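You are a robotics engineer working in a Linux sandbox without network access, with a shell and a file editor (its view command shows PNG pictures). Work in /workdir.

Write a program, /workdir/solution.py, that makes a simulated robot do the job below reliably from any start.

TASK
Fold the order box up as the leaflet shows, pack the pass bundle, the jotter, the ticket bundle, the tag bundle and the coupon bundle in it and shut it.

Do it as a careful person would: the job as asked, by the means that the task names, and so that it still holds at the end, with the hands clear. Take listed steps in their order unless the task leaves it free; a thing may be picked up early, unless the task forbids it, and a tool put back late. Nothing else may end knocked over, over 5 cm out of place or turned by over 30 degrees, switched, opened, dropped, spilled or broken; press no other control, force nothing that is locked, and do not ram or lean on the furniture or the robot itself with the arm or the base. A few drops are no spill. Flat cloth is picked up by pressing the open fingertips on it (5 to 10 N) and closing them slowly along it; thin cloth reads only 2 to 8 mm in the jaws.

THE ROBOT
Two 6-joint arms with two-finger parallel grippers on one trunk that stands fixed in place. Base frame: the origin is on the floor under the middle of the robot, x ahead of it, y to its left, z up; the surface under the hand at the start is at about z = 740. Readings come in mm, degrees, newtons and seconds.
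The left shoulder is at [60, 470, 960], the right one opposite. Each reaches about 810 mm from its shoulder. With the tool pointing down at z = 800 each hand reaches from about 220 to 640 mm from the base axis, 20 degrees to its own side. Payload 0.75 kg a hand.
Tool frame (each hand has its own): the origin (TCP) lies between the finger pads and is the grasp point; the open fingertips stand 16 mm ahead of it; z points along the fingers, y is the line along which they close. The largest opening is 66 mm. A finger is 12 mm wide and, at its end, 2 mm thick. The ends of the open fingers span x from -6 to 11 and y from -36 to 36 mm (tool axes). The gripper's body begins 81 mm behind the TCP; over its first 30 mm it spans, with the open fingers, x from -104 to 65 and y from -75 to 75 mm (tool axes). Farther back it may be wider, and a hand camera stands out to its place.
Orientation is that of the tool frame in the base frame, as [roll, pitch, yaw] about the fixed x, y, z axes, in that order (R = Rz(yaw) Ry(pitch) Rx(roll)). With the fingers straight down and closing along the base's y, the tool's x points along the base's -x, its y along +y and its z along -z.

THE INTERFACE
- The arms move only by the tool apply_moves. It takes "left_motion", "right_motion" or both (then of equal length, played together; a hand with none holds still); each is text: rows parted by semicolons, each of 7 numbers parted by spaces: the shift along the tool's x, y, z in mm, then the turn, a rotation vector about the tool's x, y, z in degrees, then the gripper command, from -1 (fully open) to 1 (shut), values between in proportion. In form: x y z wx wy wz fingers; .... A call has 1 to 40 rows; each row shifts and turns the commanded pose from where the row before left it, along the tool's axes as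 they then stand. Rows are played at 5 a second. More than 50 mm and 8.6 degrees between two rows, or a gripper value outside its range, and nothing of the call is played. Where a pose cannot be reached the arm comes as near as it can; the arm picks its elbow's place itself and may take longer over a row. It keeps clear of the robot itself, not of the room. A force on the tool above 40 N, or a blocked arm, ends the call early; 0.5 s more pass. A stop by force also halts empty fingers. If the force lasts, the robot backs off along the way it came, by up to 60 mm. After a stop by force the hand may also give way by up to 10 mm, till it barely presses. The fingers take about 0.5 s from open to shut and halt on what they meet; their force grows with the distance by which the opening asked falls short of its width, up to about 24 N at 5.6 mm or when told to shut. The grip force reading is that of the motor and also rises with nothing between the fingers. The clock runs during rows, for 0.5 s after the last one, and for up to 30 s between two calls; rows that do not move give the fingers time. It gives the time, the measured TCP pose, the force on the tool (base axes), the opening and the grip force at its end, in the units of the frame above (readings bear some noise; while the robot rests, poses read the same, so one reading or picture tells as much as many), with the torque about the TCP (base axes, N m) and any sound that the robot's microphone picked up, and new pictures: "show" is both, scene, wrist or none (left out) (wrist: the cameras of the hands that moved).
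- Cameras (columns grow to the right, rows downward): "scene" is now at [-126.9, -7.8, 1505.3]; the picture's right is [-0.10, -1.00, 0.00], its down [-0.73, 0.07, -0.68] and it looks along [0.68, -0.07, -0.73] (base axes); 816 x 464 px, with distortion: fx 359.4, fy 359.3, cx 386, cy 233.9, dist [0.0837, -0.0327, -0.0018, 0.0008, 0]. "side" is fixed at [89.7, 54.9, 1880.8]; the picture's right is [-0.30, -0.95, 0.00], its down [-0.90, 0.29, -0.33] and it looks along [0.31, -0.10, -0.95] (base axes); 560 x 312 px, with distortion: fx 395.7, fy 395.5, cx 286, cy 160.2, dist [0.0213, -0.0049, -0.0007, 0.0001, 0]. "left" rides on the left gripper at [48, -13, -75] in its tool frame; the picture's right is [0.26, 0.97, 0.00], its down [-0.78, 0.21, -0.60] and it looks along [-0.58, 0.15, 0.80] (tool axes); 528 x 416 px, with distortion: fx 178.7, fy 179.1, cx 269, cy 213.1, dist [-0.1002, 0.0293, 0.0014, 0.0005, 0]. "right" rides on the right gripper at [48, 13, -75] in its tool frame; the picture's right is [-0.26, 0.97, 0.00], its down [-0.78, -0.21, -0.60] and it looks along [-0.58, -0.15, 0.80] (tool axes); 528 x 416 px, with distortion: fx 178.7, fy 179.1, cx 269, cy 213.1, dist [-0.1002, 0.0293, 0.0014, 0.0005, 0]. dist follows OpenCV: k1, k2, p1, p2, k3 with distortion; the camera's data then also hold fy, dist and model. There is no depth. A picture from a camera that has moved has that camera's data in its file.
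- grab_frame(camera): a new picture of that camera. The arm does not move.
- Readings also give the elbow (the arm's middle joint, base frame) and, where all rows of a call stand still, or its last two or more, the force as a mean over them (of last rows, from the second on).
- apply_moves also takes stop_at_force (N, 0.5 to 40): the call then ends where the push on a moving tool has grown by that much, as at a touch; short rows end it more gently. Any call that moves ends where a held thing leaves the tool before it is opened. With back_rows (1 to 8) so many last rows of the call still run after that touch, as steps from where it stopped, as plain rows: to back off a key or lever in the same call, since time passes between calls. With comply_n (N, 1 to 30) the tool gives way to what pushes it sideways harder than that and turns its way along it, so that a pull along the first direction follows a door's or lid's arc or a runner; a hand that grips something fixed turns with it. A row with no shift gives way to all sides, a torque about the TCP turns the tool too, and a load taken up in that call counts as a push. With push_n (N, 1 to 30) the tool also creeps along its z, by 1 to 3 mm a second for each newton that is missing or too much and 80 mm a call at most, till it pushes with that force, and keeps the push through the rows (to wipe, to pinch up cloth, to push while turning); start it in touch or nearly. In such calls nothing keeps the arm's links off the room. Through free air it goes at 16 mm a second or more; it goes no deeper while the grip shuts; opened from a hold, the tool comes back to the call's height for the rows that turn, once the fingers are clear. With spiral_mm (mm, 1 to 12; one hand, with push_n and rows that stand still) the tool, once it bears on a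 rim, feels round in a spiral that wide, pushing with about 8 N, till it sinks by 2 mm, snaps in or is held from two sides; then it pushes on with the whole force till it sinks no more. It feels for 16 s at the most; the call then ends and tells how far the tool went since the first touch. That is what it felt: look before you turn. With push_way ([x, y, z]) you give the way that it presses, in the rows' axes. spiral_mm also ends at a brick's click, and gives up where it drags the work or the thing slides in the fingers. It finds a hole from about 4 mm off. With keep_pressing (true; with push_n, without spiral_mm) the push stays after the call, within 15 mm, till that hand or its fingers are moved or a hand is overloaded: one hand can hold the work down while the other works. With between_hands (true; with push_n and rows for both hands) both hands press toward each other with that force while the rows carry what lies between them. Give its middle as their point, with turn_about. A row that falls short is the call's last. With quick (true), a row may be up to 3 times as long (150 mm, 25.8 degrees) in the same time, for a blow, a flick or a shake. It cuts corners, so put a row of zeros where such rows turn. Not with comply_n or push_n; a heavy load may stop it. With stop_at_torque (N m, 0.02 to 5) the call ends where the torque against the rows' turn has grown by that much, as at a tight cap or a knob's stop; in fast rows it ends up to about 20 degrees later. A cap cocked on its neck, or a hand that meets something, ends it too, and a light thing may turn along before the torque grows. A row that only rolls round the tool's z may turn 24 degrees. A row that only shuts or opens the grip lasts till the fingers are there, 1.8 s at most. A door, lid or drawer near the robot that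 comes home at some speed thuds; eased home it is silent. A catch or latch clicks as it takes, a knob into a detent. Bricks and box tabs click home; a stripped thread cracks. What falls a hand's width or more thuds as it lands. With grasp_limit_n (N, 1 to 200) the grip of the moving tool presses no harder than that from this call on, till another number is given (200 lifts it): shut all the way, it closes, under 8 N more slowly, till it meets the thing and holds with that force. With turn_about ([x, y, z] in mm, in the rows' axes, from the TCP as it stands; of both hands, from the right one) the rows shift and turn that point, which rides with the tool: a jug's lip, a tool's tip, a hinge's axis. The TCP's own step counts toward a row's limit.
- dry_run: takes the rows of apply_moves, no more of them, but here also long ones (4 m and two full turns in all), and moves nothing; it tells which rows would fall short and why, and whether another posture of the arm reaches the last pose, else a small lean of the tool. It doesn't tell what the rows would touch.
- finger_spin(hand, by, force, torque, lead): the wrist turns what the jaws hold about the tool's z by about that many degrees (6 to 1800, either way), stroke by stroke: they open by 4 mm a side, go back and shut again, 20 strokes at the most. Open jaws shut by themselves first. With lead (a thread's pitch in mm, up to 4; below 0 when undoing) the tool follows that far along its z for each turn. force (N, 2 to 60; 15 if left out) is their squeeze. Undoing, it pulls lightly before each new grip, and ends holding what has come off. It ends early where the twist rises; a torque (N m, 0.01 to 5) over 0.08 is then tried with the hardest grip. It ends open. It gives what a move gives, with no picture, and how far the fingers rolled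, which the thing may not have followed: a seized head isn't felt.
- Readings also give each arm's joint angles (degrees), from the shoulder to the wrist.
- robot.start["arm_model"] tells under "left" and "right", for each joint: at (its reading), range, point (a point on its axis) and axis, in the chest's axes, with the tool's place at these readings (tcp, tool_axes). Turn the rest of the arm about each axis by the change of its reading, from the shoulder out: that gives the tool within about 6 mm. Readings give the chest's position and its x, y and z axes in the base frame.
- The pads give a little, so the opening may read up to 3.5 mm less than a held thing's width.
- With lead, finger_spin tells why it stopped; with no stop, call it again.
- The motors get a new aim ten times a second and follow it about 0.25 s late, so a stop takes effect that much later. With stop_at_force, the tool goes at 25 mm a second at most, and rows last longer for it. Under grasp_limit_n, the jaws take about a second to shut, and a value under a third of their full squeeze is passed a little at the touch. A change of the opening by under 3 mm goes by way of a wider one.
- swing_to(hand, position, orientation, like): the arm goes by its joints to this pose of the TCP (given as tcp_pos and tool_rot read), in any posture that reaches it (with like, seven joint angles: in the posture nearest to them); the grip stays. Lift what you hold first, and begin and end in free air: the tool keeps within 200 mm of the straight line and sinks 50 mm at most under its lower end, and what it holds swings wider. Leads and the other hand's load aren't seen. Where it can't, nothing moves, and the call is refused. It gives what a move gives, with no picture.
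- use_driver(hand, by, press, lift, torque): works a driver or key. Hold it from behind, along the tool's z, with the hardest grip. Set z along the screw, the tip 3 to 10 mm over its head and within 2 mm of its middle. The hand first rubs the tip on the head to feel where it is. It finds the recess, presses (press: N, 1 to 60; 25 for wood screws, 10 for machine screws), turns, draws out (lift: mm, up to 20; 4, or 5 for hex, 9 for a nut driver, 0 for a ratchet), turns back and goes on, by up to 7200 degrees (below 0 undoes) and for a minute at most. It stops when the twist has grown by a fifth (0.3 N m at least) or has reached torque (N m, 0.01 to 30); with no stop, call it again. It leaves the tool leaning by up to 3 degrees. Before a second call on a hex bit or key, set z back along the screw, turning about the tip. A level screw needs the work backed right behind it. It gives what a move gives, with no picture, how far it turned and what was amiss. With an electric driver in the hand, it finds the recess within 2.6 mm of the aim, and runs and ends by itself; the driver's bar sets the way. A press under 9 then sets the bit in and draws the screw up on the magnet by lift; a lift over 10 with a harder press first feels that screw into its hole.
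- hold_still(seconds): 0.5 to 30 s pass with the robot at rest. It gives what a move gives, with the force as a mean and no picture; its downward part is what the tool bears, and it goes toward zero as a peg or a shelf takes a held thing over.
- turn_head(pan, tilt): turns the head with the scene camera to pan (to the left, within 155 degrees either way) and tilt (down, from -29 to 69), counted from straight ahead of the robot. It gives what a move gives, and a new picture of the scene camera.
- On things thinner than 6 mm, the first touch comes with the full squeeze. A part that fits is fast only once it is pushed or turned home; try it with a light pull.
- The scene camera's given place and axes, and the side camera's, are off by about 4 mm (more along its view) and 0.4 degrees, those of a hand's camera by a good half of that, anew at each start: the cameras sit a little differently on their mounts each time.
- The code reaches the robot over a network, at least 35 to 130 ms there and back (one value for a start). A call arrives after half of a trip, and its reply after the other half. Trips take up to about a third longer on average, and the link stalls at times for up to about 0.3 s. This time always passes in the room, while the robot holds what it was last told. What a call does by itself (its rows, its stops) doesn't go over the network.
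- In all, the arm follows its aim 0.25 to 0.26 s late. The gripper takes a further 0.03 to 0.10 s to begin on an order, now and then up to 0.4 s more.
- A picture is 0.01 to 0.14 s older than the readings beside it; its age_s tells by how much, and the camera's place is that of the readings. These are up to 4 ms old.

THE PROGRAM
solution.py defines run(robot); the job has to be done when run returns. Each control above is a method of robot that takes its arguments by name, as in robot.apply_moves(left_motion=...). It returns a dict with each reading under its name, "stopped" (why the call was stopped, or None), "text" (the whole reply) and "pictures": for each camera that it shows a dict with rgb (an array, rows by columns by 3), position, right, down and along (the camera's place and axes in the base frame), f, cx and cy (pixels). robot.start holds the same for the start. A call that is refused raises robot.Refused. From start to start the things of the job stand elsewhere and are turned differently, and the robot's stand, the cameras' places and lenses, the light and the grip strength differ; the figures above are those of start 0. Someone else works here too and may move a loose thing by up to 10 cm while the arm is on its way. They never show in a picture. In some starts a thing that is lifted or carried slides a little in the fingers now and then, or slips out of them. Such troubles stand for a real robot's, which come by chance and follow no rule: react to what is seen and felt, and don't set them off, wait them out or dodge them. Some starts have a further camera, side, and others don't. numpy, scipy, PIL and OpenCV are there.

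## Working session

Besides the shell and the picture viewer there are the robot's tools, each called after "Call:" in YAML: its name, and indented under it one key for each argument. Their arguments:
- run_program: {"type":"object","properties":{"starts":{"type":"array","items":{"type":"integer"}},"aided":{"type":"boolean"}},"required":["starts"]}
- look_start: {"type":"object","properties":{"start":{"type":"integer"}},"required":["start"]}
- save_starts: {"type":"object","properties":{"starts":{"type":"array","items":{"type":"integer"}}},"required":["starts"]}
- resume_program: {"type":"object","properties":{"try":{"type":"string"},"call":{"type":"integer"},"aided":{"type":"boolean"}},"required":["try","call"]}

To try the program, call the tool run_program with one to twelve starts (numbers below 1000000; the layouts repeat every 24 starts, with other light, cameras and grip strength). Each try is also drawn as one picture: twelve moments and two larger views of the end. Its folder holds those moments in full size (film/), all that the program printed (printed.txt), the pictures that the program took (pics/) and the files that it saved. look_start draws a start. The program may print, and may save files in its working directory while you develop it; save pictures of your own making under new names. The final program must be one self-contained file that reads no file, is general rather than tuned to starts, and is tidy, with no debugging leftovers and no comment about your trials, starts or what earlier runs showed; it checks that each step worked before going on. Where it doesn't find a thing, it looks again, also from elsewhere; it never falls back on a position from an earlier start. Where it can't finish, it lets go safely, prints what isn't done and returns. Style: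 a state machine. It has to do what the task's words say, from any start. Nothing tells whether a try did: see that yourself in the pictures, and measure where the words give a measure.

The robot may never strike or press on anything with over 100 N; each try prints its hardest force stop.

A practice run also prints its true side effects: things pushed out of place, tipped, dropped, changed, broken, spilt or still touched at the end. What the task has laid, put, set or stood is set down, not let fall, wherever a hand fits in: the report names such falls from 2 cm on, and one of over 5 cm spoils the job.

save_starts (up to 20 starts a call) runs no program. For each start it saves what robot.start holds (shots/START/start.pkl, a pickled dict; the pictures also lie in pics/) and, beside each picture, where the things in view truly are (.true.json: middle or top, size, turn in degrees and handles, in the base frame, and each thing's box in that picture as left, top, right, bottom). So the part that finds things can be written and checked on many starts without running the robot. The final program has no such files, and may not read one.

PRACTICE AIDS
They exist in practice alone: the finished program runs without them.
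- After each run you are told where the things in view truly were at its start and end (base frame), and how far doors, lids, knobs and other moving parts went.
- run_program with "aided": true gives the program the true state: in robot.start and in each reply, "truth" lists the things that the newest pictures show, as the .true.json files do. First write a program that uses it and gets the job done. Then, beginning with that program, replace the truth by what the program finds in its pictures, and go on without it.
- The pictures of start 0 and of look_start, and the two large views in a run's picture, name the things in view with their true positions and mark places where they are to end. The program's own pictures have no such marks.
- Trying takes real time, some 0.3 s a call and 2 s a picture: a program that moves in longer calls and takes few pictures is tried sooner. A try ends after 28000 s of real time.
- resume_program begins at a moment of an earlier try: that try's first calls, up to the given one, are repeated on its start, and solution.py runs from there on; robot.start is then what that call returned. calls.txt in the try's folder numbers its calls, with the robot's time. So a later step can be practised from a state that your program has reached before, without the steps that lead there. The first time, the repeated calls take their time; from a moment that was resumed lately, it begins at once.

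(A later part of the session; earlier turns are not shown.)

```bash
cd /workdir && cat dev/src_068/g_fold.py
```

```text
# ------------------------------------------------------------------ folding

FULL_GRIP = 200
CREASE = 0.004 / 176        # N m per degree for each mm of a crease
SET_FROM, SET_SHARE = 12, 0.55      # a crease keeps this share of what it is bent beyond that angle
HELD_SHARE = 0.64                   # and this share where it is held for a while
BASE_SPOTS = {hand: [(0, 0, 55 * s), (1, -20, 70 * s), (2, 0, 110 * s)] for hand, s in SIDE_OF.items()}
LID_SPOTS = [(0, 0, -160), (2, 0, -150), (4, 0, -125)]

Fold = namedtuple("Fold", "hand along width length squeeze aim least spots")
FOLDS = {
    ("side", NEAR): Fold("right", -55, 51.1, 176, 12, 90, 86, BASE_SPOTS["left"]),
    ("side", FAR): Fold("left", 60, 51.1, 176, 12, 90, 86, BASE_SPOTS["right"]),
    "top": Fold("left", 0, 55.9, 176, 7.5, 76, 55, BASE_SPOTS["right"]),
    ("wing", NEAR): Fold("right", -250, 43.4, 165, 12, 95, 88, LID_SPOTS),
    ("wing", FAR): Fold("right", -250, 43.4, 165, 12, 95, 88, LID_SPOTS),
    "flap": Fold("right", 0, 43.3, 174, 12, 55, 42, LID_SPOTS),
}
EARS = [("ear", side, end) for end in (FRONT, BACK) for side in (NEAR, FAR)]
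UPRIGHT = 82
FRONT_SHUT = {"front": 90, "top": 84, "inner": 96}
FRONT_SPRUNG = [dict(zip(FRONT_SHUT, angles)) for angles in ((50, 66, 48), (50, 33, 72), (45, 70, 5), (25, 60, 5))]


def hinge_frame(rig, name, along):
    """A point on the crease, and the directions outward, along the crease and up off the parent."""
    panel = PANELS[name]
    axes, origin = rig.estimate.frames()[panel.parent]
    axis = axes @ panel.axis
    return origin + axes @ (panel.hinge + abs(panel.axis) * along), np.cross(axes[:, 2], axis), axis, axes[:, 2]


def raised(rig, name):
    """How far the panel's free end stands up from its parent."""
    return rig.estimate.angle(name) + (rig.estimate.angle("inner") if name == "top" else 0)


def holds(rig, hand, spots, drag=(0, 0, 0), force=23):
    """Ways to press the open fingertips on the flat card at one of the spots (cost, x, y)."""
    ways = []
    for (cost, x, y), lean, swivel in product(spots, (10, 20, 30, 38), (0, -20, 20, -40, 40)):
        point = box_point(rig, x, y, CARD)
        pose = resting_on(point, leaning(heading(hand, point) + swivel, lean), 56, force)
        ways.append((cost + abs(lean - 20) / 5 + abs(swivel) / 15, [pose, pose.but(force=pose.force + drag)]))
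    return ways


def pinches(rig, name):
    """Ways to stand one fingertip behind the crease, pinch the flat panel's edge with the other and tip it up."""
    fold = FOLDS[name]
    inset = 6.0 if fold.width > 50 else 8.0
    span = fold.width + inset
    hinge, out, axis, _ = hinge_frame(rig, name, fold.along)

    def way(flip, pitch):
        foot = hinge - out * inset + UP * (CARD / 2 + 5 * abs(np.sin(pitch * RAD)))

        def pose(tilt, gap, force=0, height=0):
            axes = turn(axis * tilt) @ pointing(out * flip, out * pitch)
            return at_tip(foot + UP * height, axes, min(gap, WIDEST), -flip, (0, 0, -force))
        level = -2.6 / span / RAD + (rig.heel if name == "top" else 0)
        return [pose(level, span + 5, 19), pose(level, span - 7, 19).but(out * 3),
                pose(level - 1, span + 5, 19), pose(level - 1, span - 7, 19).but(out * 3),
                pose(36, span - 7, 19).but(out * 1.5), pose(36, span + 7, 5), pose(36, span + 7, 0, 20)]

    return [(abs(pitch) / 3, way(flip, pitch)) for flip in (1, -1) for pitch in (0, 8, -8, 16, -16)]


def pinch_up(rig, name):
    """Bend a flat panel up far enough to get a fingertip under its edge."""
    hand = FOLDS[name].hand
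    _, out, axis, _ = hinge_frame(rig, name, 0)
    ways = choose(rig, {hand: pinches(rig, name)})
    take_places(rig, ways)
    say("  pinch", name, rig.shortfall(hand) @ box_axes(rig), "tq %.2f" % (rig.reply[hand + "_torque"] @ axis))
    _, pinch, lower, lower_pinch, tip, *release = ways[hand]
    outer_tip_floats = rig.reply[hand + "_torque"] @ axis < -0.2
    if outer_tip_floats and name != "top":
        rig.move({hand: [lower]})
        pinch = lower_pinch
    rig.move({hand: [pinch.but(gap=pinch.gap - 8)]}, wait=2, grasp_limit_n=FOLDS[name].squeeze)
    say("  pinched", rig.shortfall(hand) @ box_axes(rig), rig.reply[hand + "_finger_gap"], rig.reply[hand + "_grip_force"])
    if name == "top" and rig.shortfall(hand) @ out < -4.5:
        rig.heel += 1
        raise Trouble("the inner fingertip slid onto the inner wall")
    rig.outcomes = [{name: 10}]
    rig.pinches += 1
    rig.move({hand: [tip.but(gap=tip.gap - 8)]})
    say("  tipped", rig.reply[hand + "_finger_gap"], rig.reply[hand + "_grip_force"])
    probe(rig, (hand,), "tipped")
    rig.move({hand: release}, grasp_limit_n=FULL_GRIP)


def sweeps(rig, name, peak, overlap=11):
    """Ways to carry a raised panel over with the pad of the outer finger."""
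    fold = FOLDS[name]
    hinge, out, axis, up = hinge_frame(rig, name, fold.along)
    start = raised(rig, name)

    def way(flip, pitch):
        axes = pointing(out * flip, out * pitch)
        poses = []
        for angle in np.linspace(start, peak, 2 + int((peak - start) / 9)):
            radial, inward = (turn(axis * angle) @ v for v in (out, up))
            strain = angle - max(start, SET_SHARE * (angle - SET_FROM))
            force = inward * 1000 * CREASE * fold.length * strain / (fold.width - overlap / 2)
            force -= radial * np.interp(angle, (50, 90), (4, 0))
            point = hinge - inward * CARD / 2
            point += radial * fold.width - up * overlap if angle < 90 else radial * (fold.width - overlap)
            point[2] = max(point[2], TABLE + 1.5 + 5 * abs(axes[2, 0]))
            poses.append(at_tip(point, axes, WIDEST, flip, force))
        return [poses[0].but(out * 6, force=(0, 0, 0))] + poses

    return [(abs(pitch) / 4, way(flip, pitch)) for flip in (1, -1) for pitch in (0, 10, -10, 20, -20, 30, -30)]


def fold_over(rig, name):
    """Fold a raised panel over beyond its angle and hold it there till the crease has set."""
    fold = FOLDS[name]
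    hand, holder = fold.hand, OTHER[fold.hand]
    start, peak = raised(rig, name), SET_FROM + fold.aim / HELD_SHARE
    if start > 0.8 * fold.aim:
        peak = min(rig.peaks.get(name, peak) + (fold.aim - start) / HELD_SHARE, 170)
    outward = hinge_frame(rig, name, 0)[1]
    ways = choose(rig, {hand: sweeps(rig, name, peak), holder: holds(rig, holder, fold.spots, 3 * outward)})
    poses = ways[hand]
    take_places(rig, ways)
    ears = {ear: -14 for ear in EARS if PANELS[ear].parent == name}
    rig.outcomes = [{name: angle, **ears} for angle in (fold.aim, fold.aim / 2, 5)]
    if name == "top":
        rig.outcomes.append({"top": 4, "inner": fold.aim})
    rig.peaks[name], rig.pinches = peak, 0
    rig.move({hand: poses[1:], holder: ways[holder][1:]}, speed=8)
    for wait in (3, 3, 25):
        say("  fold", name, round(peak), "short", rig.shortfall(hand) @ box_axes(rig))
        rig.trim(hand, 1)
        rig.move({hand: poses[-1:]}, wait=wait)
    say("  at peak", rig.shortfall(hand) @ box_axes(rig), rig.reply[hand + "_wrist_force"])
    probe(rig, (hand,), "peak")
    rig.arms[hand].trim[:] = 0
    back = int(len(poses) * max(fold.aim - 25 - start, 0) / (peak - start))
    rig.move({hand: [pose.but(force=(0, 0, 0)) for pose in poses[back:][::-1]], holder: ways[holder][:1]}, speed=10)
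    let_go(rig, holder)


def ear_start(rig, name):
    """Where to grip an ear: folding the side wall leaves it splayed by up to 35 degrees."""
    return rig.estimate.angle(name) if rig.estimate.angle(name) > 10 else -17


def ear_turns(rig, name, radius=36):
    """Ways to take an ear between the fingers from above and turn it about its crease."""
    _, side, end = name
    box = box_axes(rig)
    start = ear_start(rig, name)
    hinge = box_point(rig, side * (SIDE_X + 1), end * EAR_Y, 22)

    def way(flip, pitch, lean, peak):
        def pose(angle, gap):
            turned = box @ rz(side * end * angle)
            axes = ry(-lean) @ turned @ pointing((flip, 0, 0), (pitch, 0, 0))
            return at_tip(hinge + turned @ vec(0, end * radius, 0), axes, gap)
        first = pose(start, 44)
        return [hover(first, 42), first, *[pose(angle, 0) for angle in np.linspace(start, peak, 20)],
                pose(110, 0), pose(84, 0), pose(84, 24)]

    return [(abs(pitch) / 3 + lean + (148 - peak), way(flip, pitch, lean, peak))
            for flip in (1, -1) for pitch in (0, 10, -10) for lean in (0, 3, 6) for peak in (148, 142)]


def turn_ear(rig, name):
    """Turn an ear in beyond its angle and hold it there till the crease has set.

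    An ear is hard to see against the card behind it, so the fingers' opening tells where it is.
    """
    def expect(angle):
        rig.outcomes = [{name: angle, side: rig.estimate.angle(side)}]

    def check_grip():
        say("  ear", name, rig.reply[hand + "_finger_gap"])
        if rig.reply[hand + "_finger_gap"] < 0.8:
            raise Trouble("the fingers do not hold the ear")

    hand, side = "left" if name[2] == FRONT else "right", PANELS[name].parent
    holder = OTHER[hand]
    ways = choose(rig, {hand: ear_turns(rig, name), holder: holds(rig, holder, BASE_SPOTS[holder])})
    _, astride, grip, *turning, back, upright, release = ways[hand]
    take_places(rig, ways, {hand: 3})
    expect((ear_start(rig, name) + 70) % 150 - 25)
    rig.move({hand: [astride, grip]}, speed=5, wait=2)
    check_grip()
    expect(20)
    rig.move({hand: turning}, spin=7, wait=25)
    check_grip()
    expect(83)
    rig.peaks[name] = 145
    rig.move({hand: [back, upright]}, spin=7)
    rig.move({hand: [release, hover(release, 45)]}, speed=15)
    let_go(rig, holder)


def front_lifts(rig, x=55, peak=58, depth=22):
    """Ways to take the upright inner wall between the fingers and lift the front wall by it."""
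    box, (axes, origin) = box_axes(rig), rig.estimate.frames()["inner"]
    hinge = box_point(rig, x, WALL_Y, CARD / 2)
    foot = (origin + axes @ vec(x, INNER_Y - 4, 0) - hinge) @ box
    front = rig.estimate.angle("front")
    bend = rig.estimate.angle("top") + rig.estimate.angle("inner")

    def way(flip, pitch, last):
        def pose(angle, gap):
            slope = np.interp(angle, (front, peak), (front + bend, last))
            point = rx(angle - front) @ foot + rx(slope) @ vec(0, INNER_END - INNER_Y + 4 - depth, 0)
            return at_tip(hinge + box @ point, box @ rx(slope - 90) @ pointing((0, flip, 0), (0, pitch, 0)), gap)
        return [pose(front, 40), *[pose(angle, 0) for angle in np.linspace(front, peak, 7)],
                pose(peak / 2, 0), pose(peak / 2, 36)]

    return [(abs(pitch) / 3 + (120 - last) / 3, way(flip, pitch, last))
            for flip in (1, -1) for pitch in (0, 10, 20) for last in (120, 110, 100)]


def lift_front(rig):
    """Bend the front wall up far enough to get a fingertip under it."""
    ways = choose(rig, {"left": front_lifts(rig), "right": holds(rig, "right", [(0, -25, -10), (4, -25, -25)])})
    poses = ways["left"]
    take_places(rig, ways, {"left": 35})
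    creases = {name: rig.estimate.angle(name) for name in ("top", "inner")}
    rig.outcomes = [{"front": angle, **creases} for angle in (27, 5)]
    rig.move({"left": poses[1:2]}, wait=2)
    if rig.reply["left_finger_gap"] < 0.8:
        raise Trouble("the fingers missed the inner wall")
    rig.move({"left": poses[2:-2]}, speed=8, wait=15)
    probe(rig, ("right",), "lifted")
    rig.move({"left": poses[-2:-1]}, speed=8)
    rig.move({"left": [poses[-1], poses[-1], hover(poses[-1], 40)]}, speed=15)
    let_go(rig, "right")


def front_rolls(rig, x=30):
    """Ways to push the front wall upright, turn the inner wall down, squeeze both together and let go.

    The places (y, z) are those of the inner fingertip.
    """
    box = box_axes(rig)

    def way(flip, pitch):
        def pose(y, z, tilt, gap, push=0, down=0):
            axes = box @ rx(-tilt) @ pointing((0, flip, 0), (0, pitch, 0))
            return at_tip(box_point(rig, x, y, z), axes, gap, -flip, box @ vec(0, -push, -down))
        return [pose(170, 48, 50, 44), pose(145, 50, 50, 44, 1), pose(125, 57, 50, 44, 2), pose(108, 63, 50, 44, 3),
                pose(87, 69, 50, 44, 4), pose(64, 72, 50, 44, 5), pose(55, 62, 37, 47, 4), pose(52, 51, 24, 45, 3, 3),
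                pose(55, 39, 12, 39, 3, 4), pose(61, 29, 3, 32, 2, 4), pose(68, 23, 0, 25, 2, 3), pose(88, 21, 0, 0, 1, 1),
                pose(68, 11, 0, 25, 2, 2), pose(88, 10, 0, 0, 1, 1), pose(61, 14, 0, 56)]

    return [(abs(pitch - 10) / 3, way(flip, pitch)) for flip in (1, -1) for pitch in (0, 10, 20)]


def press_top(rig, holding, x=-70):
    """While the left hand holds the doubled front wall lightly, go round it with the right and press on the wall's top."""
    point = box_point(rig, x, WALL_Y - 5, WALL_HEIGHT + CARD + 1) - rig.shortfall("left") * (1, 1, 0)
    start, corner = hover(rig.goal("right"), 70), box_point(rig, x - 15, -45, 0)[:2]

    def way(lean, pitch, swivel):
        press = resting_on(point, box_axes(rig) @ ry(-pitch) @ leaning(90, lean) @ rz(swivel), 0, 8)
        return [start, *transit("right", start, hover(press), [corner]), press]

    presses = [(abs(lean - 20) / 4 + abs(swivel) / 10, way(lean, pitch, swivel))
               for lean, pitch, swivel in product((10, 20, 30), (0, 10, 20), (0, 20, -20))]
    *route, press = choose(rig, {"left": [(0, [holding])], "right": presses}, FRONT_SHUT)["right"]
    let_go(rig, "right")
    rig.move({"right": route}, speed=20)
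    rig.trim("right")
    rig.move({"right": [hover(press, 0), press]}, speed=4)
    for force in (15, 22, 27, 30):
        rig.move({"right": [press.but(force=(0, 0, -force))]}, speed=2, wait=2)
        probe(rig, ("right",), "seat")
        if rig.clicks >= 2:
            rig.move({"left": [holding.but(gap=24, force=(0, 0, 0))]}, wait=2, grasp_limit_n=FULL_GRIP)
            probe(rig, ("right",), "freed")
            for k in range(4):
                rig.move({"right": [rig.goal("right")]}, wait=35)
                say(rig.reply["right_wrist_force"], rig.shortfall("right"))
                probe(rig, ("right",), "held")
            break
    rig.move({"right": [press, *route[::-1]]}, speed=20)


def lock_front(rig):
    """Raise the front wall over the ears, turn the inner wall down behind them and squeeze till its tabs click home."""
    ways = choose(rig, {"left": front_rolls(rig), "right": holds(rig, "right", [(0, 10, -45), (2, 0, -55)])}, FRONT_SHUT)
    _, *roll, high_open, high, low_open, low, release = ways["left"]
    take_places(rig, ways)
    if rig.estimate.angle("front") < UPRIGHT:
        rig.clicks = 0
    caught = {name: 90 for name in (("side", NEAR), ("side", FAR), *EARS[:2])}
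    rig.outcomes = [{**FRONT_SHUT, **caught}, *FRONT_SPRUNG]
    rig.move({"left": roll[:5]}, speed=7)
    probe(rig, ("right",), "risen")
    rig.move({"left": roll[5:]}, speed=5)
    probe(rig, ("right",), "rolled")
    draws = 0
    for opened, squeeze in [(high_open, high)] + [(low_open, low)] * 9:
        rig.move({"left": [opened, squeeze]}, speed=3, wait=5, grasp_limit_n=FULL_GRIP)
        gap = rig.reply["left_finger_gap"]
        say("  squeezed", gap, rig.reply["left_grip_force"], rig.shortfall("left") @ box_axes(rig), rig.clicks)
        if gap < 11:
            draws += 1
            draw = squeeze.but(-4 * UP, force=squeeze.force - 6 * UP)
            rig.move({"left": [draw]}, wait=2, grasp_limit_n=7)
            if draws == 2 and rig.clicks < 2:
                press_top(rig, draw)
            rig.move({"left": [draw.but(gap=13)]}, wait=2, grasp_limit_n=FULL_GRIP)
            probe(rig, ("right",), "eased")
        if rig.clicks >= 2 or draws == 2 or gap > 33:
            break
    say("  clicks", rig.clicks)
    rig.move({"left": [release]}, wait=2)
    let_go(rig, "right")
    rig.move({"left": [hover(release, 60)]}, speed=10)
```

```bash
cd /workdir && cat dev/src_068/d_arm.py dev/src_068/e_plan.py
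```

```text
# ------------------------------------------------------------------ moving

STIFFNESS = vec(1.0, 5.0, 3.5, 1.4, 1.8, 1.0)        # N m per degree
SAG = vec(0, 0.14, 0.14, 0.45, 0.45, 0)              # degrees per N m of weight
FRICTION = vec(0.14, 0.22, 0.12, 0.13, 0.13, 0.1)    # degrees of lag
LOAD_FRICTION = vec(0.08, 0.08, 0.08, 0.08, 0.08, 0)  # further degrees per N m


class Trouble(Exception):
    """A step did not work out."""


class Stopped(Trouble):
    """The robot cut a move short."""


class Cramped(Trouble):
    """A hand cannot get to where it is needed."""


class Pose:
    """A true tool pose, with the opening and the force that the fingertips are to exert."""

    def __init__(self, position, axes, gap, force=(0, 0, 0)):
        self.position = np.array(position, float)
        self.axes = axes
        self.gap = gap
        self.force = np.array(force, float)

    def but(self, shift=(0, 0, 0), gap=None, force=None):
        return Pose(self.position + shift, self.axes, self.gap if gap is None else gap,
                    self.force if force is None else force)

    def toward(self, other, t):
        axes = self.axes @ turn(rotvec(self.axes.T @ other.axes) * t)
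        mix = lambda a, b: a + (b - a) * t
        return Pose(mix(self.position, other.position), axes, mix(self.gap, other.gap),
                    mix(self.force, other.force))

    def tip(self, finger=0):
        return self.position + self.axes @ tip_offset(self.gap, finger)


def tip_offset(gap, finger):
    """The end of a finger's pad (finger: -1, 1, or 0 for the middle) in the tool frame."""
    return vec(3, finger * gap / 2, FINGER_TIP)


def at_tip(point, axes, gap, finger=0, force=(0, 0, 0)):
    return Pose(point - axes @ tip_offset(gap, finger), axes, gap, force)


def weight_torques(hand, q):
    position, tool, points, axes = chain(hand, q)
    masses = [(1, 0.8, points[1] * 0.35 + points[2] * 0.65), (2, 0.32, points[2] * 0.65 + points[3] * 0.35),
              (3, 0.41, points[2] * 0.17 + points[3] * 0.83), (4, 0.115, points[3] + tool[:, 2] * 45),
              (5, 0.6, position + tool @ vec(-8, 0, -100))]
    torques = np.zeros(6)
    for link, mass, centre in masses:
        torques[:link + 1] += (np.cross(centre - points, -0.00981 * mass * UP) * axes).sum(1)[:link + 1]
    return torques


class Arm:
    """Turns wanted true poses into rows, making up for sag, friction and give."""

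    def __init__(self, hand, estimate):
        self.hand = hand
        self.estimate = estimate
        self.goal = self.command = self.strain = None
        self.drag = np.zeros(6)
        self.trim = np.zeros(3)     # what is added to the wanted place because the tool fell short
        self.adrift = True          # whether the robot's commanded pose is known only roughly

    def aim(self, pose):
        """The pose to command so that the tool comes to the wanted one."""
        q = self.estimate.reading(self.hand, pose.position + self.trim, pose.axes)
        position, tool, points, axes = chain(self.hand, q)
        levers = position + tool[:, 2] * FINGER_TIP - points
        push = (np.cross(levers, pose.force) * axes).sum(1) / 1000
        weight = weight_torques(self.hand, q)
        strain = q + push / STIFFNESS
        if self.strain is not None:
            self.drag = np.clip(self.drag + (strain - self.strain) / 0.15, -1, 1)
        self.strain = strain
        lag = self.drag * (FRICTION + LOAD_FRICTION * abs(push - weight))
        return chain(self.hand, strain - SAG * weight + lag)[:2]

    def restart(self, pose):
        """Take the arm to be at rest in this pose."""
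        self.strain, self.drag, self.trim, self.adrift = None, np.zeros(6), np.zeros(3), True
        self.command, self.goal = self.aim(pose), pose

    def row(self, pose):
        """A row toward the pose, and whether it gets there."""
        target, start = Pose(*self.aim(pose), 0), Pose(*self.command, 0)
        count = 1 + int(max(np.linalg.norm(target.position - start.position) / 49,
                            np.linalg.norm(rotvec(start.axes.T @ target.axes)) / 8.4))
        step = start.toward(target, 1 / count)
        self.command, self.goal = (step.position, step.axes), pose
        return np.r_[(step.position - start.position) @ start.axes, rotvec(start.axes.T @ step.axes),
                     np.clip(1 - 2 * pose.gap / WIDEST, -1, 1)], count == 1

    def route(self, poses, speed, spin):
        """The poses with steps filled in between them."""
        route, before = [], self.goal
        for pose in poses:
            count = 1 + int(max(np.linalg.norm(pose.position - before.position) / speed,
                                np.linalg.norm(rotvec(before.axes.T @ pose.axes)) / spin,
                                np.linalg.norm(pose.force - before.force) / 6) - 1e-6)
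            route += [before.toward(pose, k / count) for k in range(1, count + 1)]
            before = pose
        return route


class Rig:
    """The robot with its two arms, its cameras and what they have shown."""

    def __init__(self, robot):
        self.robot = robot
        self.reply = robot.start
        self.estimate = Estimate()
        self.arms = {hand: Arm(hand, self.estimate) for hand in HANDS}
        self.bundles = {}       # where each bundle was last seen
        self.packed = []
        self.carried = None     # the hand that holds a bundle, and the pose where it took it
        self.outcomes = [{}]    # the crease angles that the last step may have left
        self.focus = 0          # the y, in the box's frame, of the part that is being worked on
        self.clicks = self.pinches = 0
        self.heel = 0           # degrees by which a pinch is tipped to load its inner fingertip
        self.peaks = {}         # how far each crease has been bent

    def listen(self, reply):
        self.clicks += sum(line.count("click") for line in reply["text"].splitlines() if line.startswith("heard"))
        return reply

    def note(self, reply):
        self.reply = self.listen(reply)
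        return reply

    def now(self, hand):
        """The tool's true pose, from the newest reading."""
        joints = joint_angles(hand, *read_pose(self.reply, hand))
        return Pose(*self.estimate.arm(hand, joints)[:2], self.reply[hand + "_finger_gap"])

    def goal(self, hand):
        return self.arms[hand].goal

    def shortfall(self, hand):
        return self.goal(hand).position - self.now(hand).position

    def trim(self, hand, share=(1, 1, 0)):
        """Make up, from now on, for what the hand has come to rest off its goal."""
        self.arms[hand].trim += np.clip(self.shortfall(hand) * share, -8, 8)

    def swing(self, hand, pose):
        """Go to a pose in free air by the joints, which also tells where the command stands."""
        arm = self.arms[hand]
        arm.restart(pose.but(gap=self.reply[hand + "_finger_gap"]))
        position, axes = arm.command
        like = np.insert(joint_angles(hand, position, axes), 2, 0)
        if hand == "left":
            like *= (-1, 1, 1, 1, -1, 1, -1)
        orientation = Rotation.from_matrix(axes).as_euler("xyz", degrees=True)
        self.note(self.robot.swing_to(hand=hand, position=position.tolist(),
                                      orientation=orientation.tolist(), like=like.tolist()))
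        arm.adrift = False

    def move(self, ways, speed=30, spin=6, wait=0, carrying=False, **options):
        """Take each hand through its list of poses, then stay for so many rows."""
        routes = {hand: self.arms[hand].route(poses, speed, spin) for hand, poses in ways.items()}
        for hand, route in routes.items():
            if min(reach_margin(hand, *chain(hand, self.estimate.reading(hand, p.position, p.axes))[:2])
                   for p in route) < 0.5:
                raise Cramped("a pose is out of the %s hand's reach" % hand)
        done, length = 0, max(map(len, routes.values())) + wait
        while done < length:
            texts, reached = {hand: [] for hand in routes}, []
            while done < length and len(reached) < 40:
                rows = {hand: self.arms[hand].row(route[min(done, len(route) - 1)]) for hand, route in routes.items()}
                for hand, (row, _) in rows.items():
                    texts[hand].append(" ".join("%.4f" % v for v in row))
                done += all(there for _, there in rows.values())
                reached.append(done)
            reply = self.note(self.robot.apply_moves(
                **{hand + "_motion": ";".join(rows) for hand, rows in texts.items()}, **options))
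            stop = reply["stopped"] or ("out of reach" if "out of reach" in reply["text"] else "")
            if stop:
                for hand in HANDS:
                    self.arms[hand].restart(self.now(hand))
                if carrying or "left the tool" not in stop:
                    raise Stopped(stop)
                row = re.search(r"row (\d+)", stop)
                done = min(reached[int(row[1]) - 1] if row else done, length - 1)

    def view(self, camera):
        reply = self.listen(self.robot.grab_frame(camera=camera))
        return View(camera, reply["pictures"][camera], self.reply)


# ---------------------------------------------------------- choosing poses

SIDE_OF = {"left": 1, "right": -1}
OTHER = {"left": "right", "right": "left"}
PLATE_X, PLATE_Z = 185.0, 846.0       # the robot's own deck, with the margin that it keeps
LEAFLET_X, LEAFLET_Y = 598.0, 320.0


def box_axes(rig):
    return rz(rig.estimate.x[2])


def box_point(rig, x, y, z):
    return vec(*rig.estimate.x[:2], TABLE) + box_axes(rig) @ vec(x, y, z)


def lid_slope(rig):
    return rig.estimate.angle("back") + rig.estimate.angle("lid")


def pointing(closing, lean=(0, 0, 0)):
    """Tool axes with y along the closing line, pointing down, then turned by the lean."""
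    y = unit(np.array(closing, float))
    return turn(lean) @ np.array([np.cross(y, -UP), y, -UP]).T


def heading(hand, point):
    d = point - SHOULDER[hand]
    return np.arctan2(d[1], d[0]) / RAD


def leaning(direction, lean):
    """Tool axes with the fingers pointing down and, by the lean, along the direction."""
    return rz(direction) @ ry(-lean) @ DOWN


def resting_on(point, axes, gap, force):
    """The pose in which the lowest corner of the fingertips lies level with the point."""
    return at_tip(point + UP * 5 * abs(axes[2, 0]), axes, gap, 0, (0, 0, -force))


def looking(hand, target, distance, tilt, direction, roll=0):
    """A pose from which the hand's camera sees the target just beside the fingers."""
    axes = leaning(direction, tilt) @ rz(roll)
    sight = axes @ unit(vec(-0.2, 0.08 * SIDE_OF[hand], 1))
    eye = target - sight * distance
    return within_reach(hand, Pose(eye - axes @ vec(48, -13 * SIDE_OF[hand], -75), axes, WIDEST))


def spheres_of(poses, fingers=True):
    """The gripper's spheres in the room for each of the poses."""
    every = []
    for pose in poses:
        local = np.vstack([hand_spheres(pose.gap), (45, 0, -90, 23)])
        local = local[local[:, 2] < (99 if fingers else -60)]
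        every.append(np.c_[pose.position + local[:, :3] @ pose.axes.T, local[:, 3]])
    return np.vstack(every)


def gap_between(a, b):
    return (cdist(a[:, :3], b[:, :3]) - a[:, 3:] - b[:, 3]).min()


def forearm_spheres(hand, poses):
    spheres = []
    for pose in poses:
        elbow, wrist = chain(hand, joint_angles(hand, pose.position, pose.axes))[2][2:4]
        spheres += [(*(wrist + (elbow - wrist) * t), 40) for t in (0, 0.15, 0.3, 0.45)]
    return np.array(spheres)


def card_spheres(frames):
    return np.vstack([np.c_[origin + PANELS[name].grid @ axes.T, np.full(len(PANELS[name].grid), 2)]
                      for name, (axes, origin) in frames.items()])


def lid_spheres(estimate):
    return card_spheres({name: frame for name, frame in estimate.frames().items() if "lid" in (name, PANELS[name].parent)})


def freedom(hand, poses):
    """The least room (in mm, reach counted alike) that the gripper's body has from the fixed things along the poses."""
    x, y, z, radius = spheres_of(poses, fingers=False).T
    deck = np.hypot(np.maximum(x - PLATE_X, 0), np.maximum(z - PLATE_Z, 0)) - radius
    leaflet = np.maximum((LEAFLET_X + 0.55 * (z - TABLE) - x) * 0.87, abs(y) - LEAFLET_Y) - radius
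    reach = min(reach_margin(hand, pose.position, pose.axes) for pose in poses)
    return min(deck.min(), leaflet.min(), (z - TABLE - radius).min(), 3 * reach - 9, 8 * reach - 24)


def card_room(hand, poses, card, fingers=True):
    return gap_between(np.vstack([spheres_of(poses, fingers), forearm_spheres(hand, poses)]), card)


def ranked(estimate, hand, ways, enough=20):
    """(score, poses) for each way, given as (cost, poses); the best first."""
    card = card_spheres(estimate.frames())
    scored = [(min(freedom(hand, poses), card_room(hand, poses, card, False), enough) - cost, poses) for cost, poses in ways]
    return sorted(scored, key=lambda pair: -pair[0])


def choose(rig, ways, creases={}):
    """One of its ways for each hand, such that they have most room from each other and from the box with these creases."""
    best = {}
    for hand, options in ways.items():
        best[hand] = [option for option in ranked(rig.estimate.supposing(creases), hand, options)[:12] if option[0] > -12]
        if not best[hand]:
            raise Cramped("the %s hand has no room" % hand)
    if len(best) == 1:
        say("  choose", {h: round(o[0][0]) for h, o in best.items()})
        return {hand: options[0][1] for hand, options in best.items()}
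    shapes = {hand: [spheres_of(poses) for _, poses in options] for hand, options in best.items()}
    pairs = [(left[0] + right[0] + 2 * min(gap_between(a, b), 25), left[1], right[1], left[0], right[0], gap_between(a, b))
             for left, a in zip(best["left"], shapes["left"]) for right, b in zip(best["right"], shapes["right"])]
    _, left, right, *rest = max(pairs, key=lambda pair: pair[0])
    say("  choose", vec(*rest))
    return {"left": left, "right": right}


def within_reach(hand, pose):
    """The pose, drawn toward the shoulder if the arm would have to stretch for it."""
    wrist = pose.position - pose.axes[:, 2] * HAND - SHOULDER[hand]
    return pose.but(-unit(wrist * (1, 1, 0)) * max(np.linalg.norm(wrist) - 590, 0))


def transit(hand, start, end, corners=(), step=39):
    """Poses along straight lines by way of the corners (x, y), with the tool turning as the joints would turn it."""
    a, b = (joint_angles(hand, pose.position, pose.axes) for pose in (start, end))
    points = np.array([start.position[:2], *corners, end.position[:2]])
    lengths = np.r_[0, np.cumsum(np.linalg.norm(np.diff(points, axis=0), axis=1) + 1e-3)]
    count = 1 + int(max(abs(b - a).max() / 30, lengths[-1] / step))
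    poses = []
    for t in np.union1d(np.arange(1, count) / count, lengths[1:-1] / lengths[-1]):
        x, y = (np.interp(t * lengths[-1], lengths, column) for column in points.T)
        z = start.position[2] + (end.position[2] - start.position[2]) * t
        poses.append(within_reach(hand, Pose((x, y, z), chain(hand, a + (b - a) * t)[1], end.gap)))
    return poses + [end]


def travel(rig, targets, height=130):
    """Take the hands up, across and down to the targets: the fingertips at least so high, and over the lid if need be."""
    lid = lid_spheres(rig.estimate)

    def across(hand, height):
        start, end = (within_reach(hand, pose.but(UP * max(TABLE + height - pose.tip()[2], 0), force=(0, 0, 0)))
                      for pose in (rig.goal(hand), targets[hand]))
        return [start, *transit(hand, start, end)]

    ways = {}
    for hand, target in targets.items():
        way = across(hand, height)
        if card_room(hand, way, lid) < min(card_room(hand, [way[0], way[-1]], lid) - 3, 30):
            way = across(hand, max(lid[:, 2].max() + 35 - TABLE, height))
        rig.arms[hand].trim[:] = 0
        if rig.arms[hand].adrift:
            rig.move({hand: way[:1]})
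            rig.swing(hand, way[0])
        ways[hand] = way + [target]
    rig.move(ways, speed=40, spin=8)
```

```bash
cd /workdir && cat dev/src_068/f_steps.py dev/src_068/i_job.py
```

```text
# ------------------------------------------------- watching and placing the box

CAMERAS = ("scene", *HANDS)
FITTING = 0.7               # the least share of the outline that matches where the estimate is right


class Moved(Trouble):
    """The box is not where it was."""


def rest_pose(hand):
    return Pose((330, SIDE_OF[hand] * 430, 1020), DOWN, WIDEST)


def rest(rig):
    travel(rig, {hand: rest_pose(hand) for hand in HANDS})


def best_fit(rig, views, guesses=({},), reaches=(12, 8, 5, 3, 3)):
    """Of the guesses (crease angles by name, the likeliest first) the one that fits the views best, with its match."""
    trials = [rig.estimate.supposing(guess) for guess in guesses]
    matches = [trial.fit(views, reaches) for trial in trials]
    best = np.argmax([trial.hits - 2 * trial.misses - 6 * rank for rank, trial in enumerate(trials)])
    say("  fit", vec(*matches) * 100, [int(t.hits - 2 * t.misses) for t in trials], describe(trials[best]), true_state(rig))
    return matches[best], trials[best]


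def search_box(rig, guesses=({},)):
    """Find the box anew from the head, with the hands out of the way."""
    rest(rig)
    view = rig.view("scene")
    rig.estimate.x[PLACE] = find_box(rig.estimate, view, rig.estimate.x[2] + np.arange(-180, 180, 4))
    rig.estimate.loosen(10, 3)
    match, trial = best_fit(rig, [view], guesses, (8, 5, 3, 3))
    if match < FITTING:
        raise Moved("the box is not to be seen as it should be")
    rig.estimate.take(trial)


def calibrate(rig):
    """Learn the errors of each arm from how the flat blank looks to its camera in several postures."""
    for hand in HANDS:
        fitted = 0
        for x, y, distance, tilt, swivel, roll in (
                (0, 90, 330, 10, 0, 0), (-40, 120, 230, 5, 0, 70), (40, 120, 230, 5, 0, -70),
                (0, 110, 230, 35, 30, 0), (-60, 60, 230, 30, -35, 0)):
            target = box_point(rig, x, y if hand == "left" else -y - 60, 0)
            pose = looking(hand, target, distance, tilt, heading(hand, target) + swivel, roll)
            if reach_margin(hand, pose.position, pose.axes) < 4:
                continue
            travel(rig, {hand: pose})
            rig.move({hand: [pose]})
            match, trial = best_fit(rig, [rig.view(hand)], reaches=(24, 16, 10, 5, 3, 3)[fitted > 1:])
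            if match > FITTING:
                rig.estimate.take(trial)
                fitted += 1
        travel(rig, {hand: rest_pose(hand)})
        confirm_box(rig)
        if fitted < 3:
            raise Moved("the %s hand does not see the blank where it should be" % hand)


def stand_back(rig):
    """Take both hands out of the way, to where their cameras see the part of the box that is being worked on."""
    lids = np.vstack([lid_spheres(rig.estimate.supposing(outcome)) for outcome in [{}, *rig.outcomes]])
    poses = {}
    for hand in HANDS:
        target = box_point(rig, 0, rig.focus, 0) + vec(0, 70 * SIDE_OF[hand], 0)
        options = []
        for distance, tilt, swivel in product((290, 340, 390), (25, 40), (15, -10, -35)):
            pose = looking(hand, target, distance, tilt, heading(hand, target) - swivel * SIDE_OF[hand])
            cost = distance / 25 + tilt / 5 - swivel / 15
            options.append((min(freedom(hand, [pose]) + 25, card_room(hand, [pose], lids), 35) - cost, pose))
        poses[hand] = max(options, key=lambda pair: pair[0])[1]
    travel(rig, poses)


def inspect(rig):
    """See where the box is now, and which of the outcomes of the last step has come about."""
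    rig.estimate.loosen(5, 2)
    for attempt in range(2):
        stand_back(rig)
        match, trial = best_fit(rig, [rig.view(camera) for camera in CAMERAS], rig.outcomes, (16, 10, 5, 3, 3))
        if match > FITTING:
            rig.estimate.take(trial).settle()
            rig.outcomes = [{}]
            return
        if attempt == 0:
            search_box(rig, rig.outcomes)
    raise Moved("the box is not to be seen as it should be")


def confirm_box(rig):
    """Make sure that the box has stayed where it was while the hands were on their way."""
    trial = Estimate().take(rig.estimate)
    trial.loosen(5, 2)
    match = trial.fit([rig.view("scene")], (6, 3, 3))
    shift = abs(trial.x - rig.estimate.x)[PLACE]
    say("  confirm %.2f" % match, shift)
    if match < 0.55 or (shift > (5, 5, 2.5)).any():
        raise Moved("the box has been moved")


def hover(pose, height=15):
    return pose.but(UP * height, force=(0, 0, 0))


def withdrawn(pose, distance):
    return pose.but(-pose.axes[:, 2] * distance, force=(0, 0, 0))


def take_places(rig, ways, heights={}):
    """Bring each hand down from above to the first pose of its way."""
    travel(rig, {hand: hover(poses[0], heights.get(hand, 15)) for hand, poses in ways.items()})
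    confirm_box(rig)
    for hand in ways:
        rig.trim(hand)
    rig.move({hand: [hover(poses[0], 0), poses[0]] for hand, poses in ways.items()}, speed=5)


def let_go(rig, hand):
    rig.move({hand: [hover(rig.goal(hand), 0), hover(rig.goal(hand))]})


def slide_places(start, end):
    count = 2 + int(max(np.linalg.norm((end - start)[:2]) / 10, abs(end - start)[2] / 2.5))
    return [start + (end - start) * t for t in np.linspace(0, 1, count)]


def slide_spots(rig):
    """For each hand the spots (cost, x, y) where the card is flat and free."""
    front = [(0, 0, 120), (2, -50, 120), (2, 50, 120)] if rig.estimate.angle("front") < 5 else []
    return {"left": front + [(3, 0, 50), (4, -40, 40), (4, 40, 40)],
            "right": [(0, 0, -200), (2, -40, -200), (2, 40, -200), (4, 0, -130), (4, 0, -270)]}


def slide_box(rig, place, press=9):
    """Press a fingertip of each hand on the flat card and slide the box over the table to the place."""
    places = slide_places(rig.estimate.x[PLACE], place)
    options = {hand: [] for hand in HANDS}
    for hand, spots in slide_spots(rig).items():
        for (cost, *spot), lean in product(spots, (0, 10, 20, 30, 38)):
            points = [vec(*p[:2], TABLE) + rz(p[2]) @ (*spot, CARD) for p in places]
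            drag = unit(points[-1] - points[0]) * press * 0.6
            poses = [resting_on(point, leaning(heading(hand, np.mean(points, 0)), lean), 0, press) for point in points]
            options[hand].append((cost + abs(lean - 10) / 5, poses[:1] + [pose.but(force=pose.force + drag) for pose in poses]))
    ways = choose(rig, options)
    take_places(rig, ways)
    rig.move({hand: poses[1:] for hand, poses in ways.items()})
    for hand in HANDS:
        rig.trim(hand)
    rig.move({hand: poses[-1:] for hand, poses in ways.items()}, wait=1)
    rig.estimate.x[PLACE] = place
    rig.estimate.loosen(6, 2)
    for arm in rig.arms.values():
        arm.trim[:] = 0
    rig.move({hand: [poses[-1].but(force=(0, 0, -press)), hover(poses[-1], 0), hover(poses[-1])]
              for hand, poses in ways.items()})


def drag_box(rig, place):
    """Take the front wall between the left hand's fingers and draw and turn the tray over the table to the place."""
    def way(flip, pitch, x=-3):
        def pose(place, gap):
            point = vec(*place[:2], TABLE) + rz(place[2]) @ (x, WALL_Y - 3.3, WALL_HEIGHT - 13)
            return at_tip(point, rz(place[2]) @ pointing((0, flip, 0), (0, pitch, 0)), gap)
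        start = rig.estimate.x[PLACE]
        return [pose(start, 30), *[pose(p, 0) for p in slide_places(start, place)], pose(place, 30)]

    poses = choose(rig, {"left": [(abs(pitch) / 3, way(flip, pitch)) for flip in (1, -1) for pitch in (0, 10, -10)]})["left"]
    travel(rig, {"right": rest_pose("right")})
    take_places(rig, {"left": poses}, {"left": 30})
    rig.move({"left": poses[1:2]}, wait=2)
    say("  drag grip", rig.reply["left_finger_gap"], rig.reply["left_grip_force"])
    probe(rig, ("scene",), "gripped")
    rig.move({"left": poses[2:-1]}, spin=3, wait=2)
    probe(rig, ("scene",), "dragged")
    rig.estimate.x[PLACE] = place
    rig.estimate.loosen(8, 5)
    rig.move({"left": [poses[-1], poses[-1], hover(poses[-1], 40)]}, speed=15)
# -------------------------------------------------------- the state machine

SIDES_PLACE, EARS_PLACE, WINGS_PLACE = vec(412, 35, 0), vec(395, 5, 0), vec(412, 28, 0)
PACKING_PLACE, SHUTTING_PLACE = vec(355, 0, 85), vec(410, 10, 5)

# A stage has a place for the box, a test of what has been seen, and a step that is repeated till the test holds.
Stage = namedtuple("Stage", "title place focus done step tries")


def fold_stage(title, name, place, focus=0):
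    def step(rig):
        (fold_over if raised(rig, name) > max(12 - 3 * rig.pinches, 3) else pinch_up)(rig, name)
    return Stage(title, place, focus, lambda rig: raised(rig, name) > FOLDS[name].least, step, 10)


def ear_stage(title, name):
    return Stage(title, EARS_PLACE, 0, lambda rig: name in rig.peaks, lambda rig: turn_ear(rig, name), 6)


def front_stage():
    def step(rig):
        (lock_front if rig.estimate.angle("front") > 17 else lift_front)(rig)

    def done(rig):
        locked = rig.estimate.angle("front") > UPRIGHT and rig.clicks >= 2
        if locked:
            rig.estimate.take(rig.estimate.supposing(FRONT_SHUT)).settle()
        return locked
    return Stage("lock the front wall", EARS_PLACE, 0, done, step, 8)


def pack_stage(name):
    def done(rig):
        bundle, target = rig.bundles.get(name), berth(rig, name)
        x, y, yaw = (bundle.place - target.place) @ box_axes(rig) if bundle else (99, 99, 0)
        if abs(x) < BERTHS[name][4] and abs(y) < 10 and abs(wrap(yaw, 180)) < 9:
            rig.packed.append(name)
        return name in rig.packed

    def step(rig):
        rig.bundles.update({packed: berth(rig, packed) for packed in rig.packed})
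        find_bundles(rig, [name])
        move_bundle(rig, name, berth(rig, name))
        return "decide"
    return Stage("pack the " + name, PACKING_PLACE, 0, done, step, 12)


STAGES = [
    fold_stage("raise the near side wall", ("side", NEAR), SIDES_PLACE),
    fold_stage("raise the far side wall", ("side", FAR), SIDES_PLACE),
    *[ear_stage("turn in ear %d" % number, name) for number, name in enumerate(EARS, 1)],
    fold_stage("crease the front wall's top", "top", EARS_PLACE),
    front_stage(),
    fold_stage("crease the near wing", ("wing", NEAR), WINGS_PLACE, -120),
    fold_stage("crease the far wing", ("wing", FAR), WINGS_PLACE, -120),
    fold_stage("crease the lid's flap", "flap", WINGS_PLACE, -120),
    Stage("raise the back wall", WINGS_PLACE, -60, lambda rig: rig.estimate.angle("back") > 36,
          lambda rig: (push_back_up if lid_slope(rig) > 18 else lift_lid)(rig), 6),
    *[pack_stage(name) for name in BUNDLES],
    Stage("shut the lid", SHUTTING_PLACE, 0, lambda rig: lid_slope(rig) > 177,
          lambda rig: (press_lid if lid_slope(rig) > 168 else shut_lid)(rig), 5),
]


class Job:
    """Each state is a method that gives the name of the next state; trouble leads to "recover"."""

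    def __init__(self, rig):
        self.rig = rig
        self.stages = list(STAGES)
        self.calibrated = False
        self.tries = Counter()
        self.trouble = None

    def run(self, state="survey"):
        while state != "end":
            try:
                state = getattr(self, state)()
            except Exception as trouble:
                say("  TROUBLE", self.rig.robot.n, state, trouble if isinstance(trouble, Trouble) else traceback.format_exc()[-700:])
                self.trouble = trouble
                state = "recover" if self.may_try("recover", 8) else "give_up"

    def may_try(self, what, limit):
        self.tries[what] += 1
        return self.tries[what] <= limit

    def survey(self):
        for hand in HANDS:
            self.rig.swing(hand, rest_pose(hand))
        search_box(self.rig)
        calibrate(self.rig)
        self.calibrated = True
        mark(self.rig, "cal", len(self.stages))
        return "decide"

    def decide(self):
        while self.stages and self.stages[0].done(self.rig):
            mark(self.rig, self.stages[0].title, len(self.stages) - 1)
            del self.stages[0]
            self.tries.clear()
            self.trouble = None
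        if not self.stages:
            return "finish"
        self.rig.focus = self.stages[0].focus
        off = abs(self.stages[0].place - self.rig.estimate.x[PLACE])
        allowed = (5, 5, 2) if isinstance(self.trouble, Cramped) else (14, 16, 5)
        return "clear" if (off > allowed).any() else "work"

    def clear(self):
        """Put a bundle that lies in the box's way aside."""
        rig = self.rig
        loose = [name for name in BUNDLES if name not in rig.packed]
        find_bundles(rig, loose)
        swept = swept_by(rig, [stage.place for stage in self.stages[:-len(BUNDLES) - 1] or self.stages[:1]])
        in_way = [name for name in loose if rig.bundles[name].distance(swept) < CLEARANCE]
        if not in_way:
            return "slide"
        if not self.may_try("clear", 20):
            return "give_up"
        move_bundle(rig, in_way[0], parking_place(rig, in_way[0], swept))
        return "clear"

    def slide(self):
        if not self.may_try("slide", 6):
            return "give_up"
        self.trouble = None
        (drag_box if lid_slope(self.rig) > 15 else slide_box)(self.rig, self.stages[0].place)
        return "inspect"

    def work(self):
        stage = self.stages[0]
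        if not self.may_try("work", stage.tries):
            return "give_up"
        return stage.step(self.rig) or "inspect"

    def inspect(self):
        inspect(self.rig)
        return "decide"

    def recover(self):
        back_off(self.rig)
        return "inspect" if self.calibrated else "survey"

    def finish(self):
        rest(self.rig)
        return "end"

    def give_up(self):
        print("Not done:", "; ".join(stage.title for stage in self.stages), "| last trouble:", self.trouble)
        say("GIVE UP")
        for way_out in (back_off, rest):
            try:
                way_out(self.rig)
            except Exception as trouble:
                print("The hands could not be taken clear:", trouble)
        return "end"


def run(robot):
    Job(Rig(robot)).run()
```

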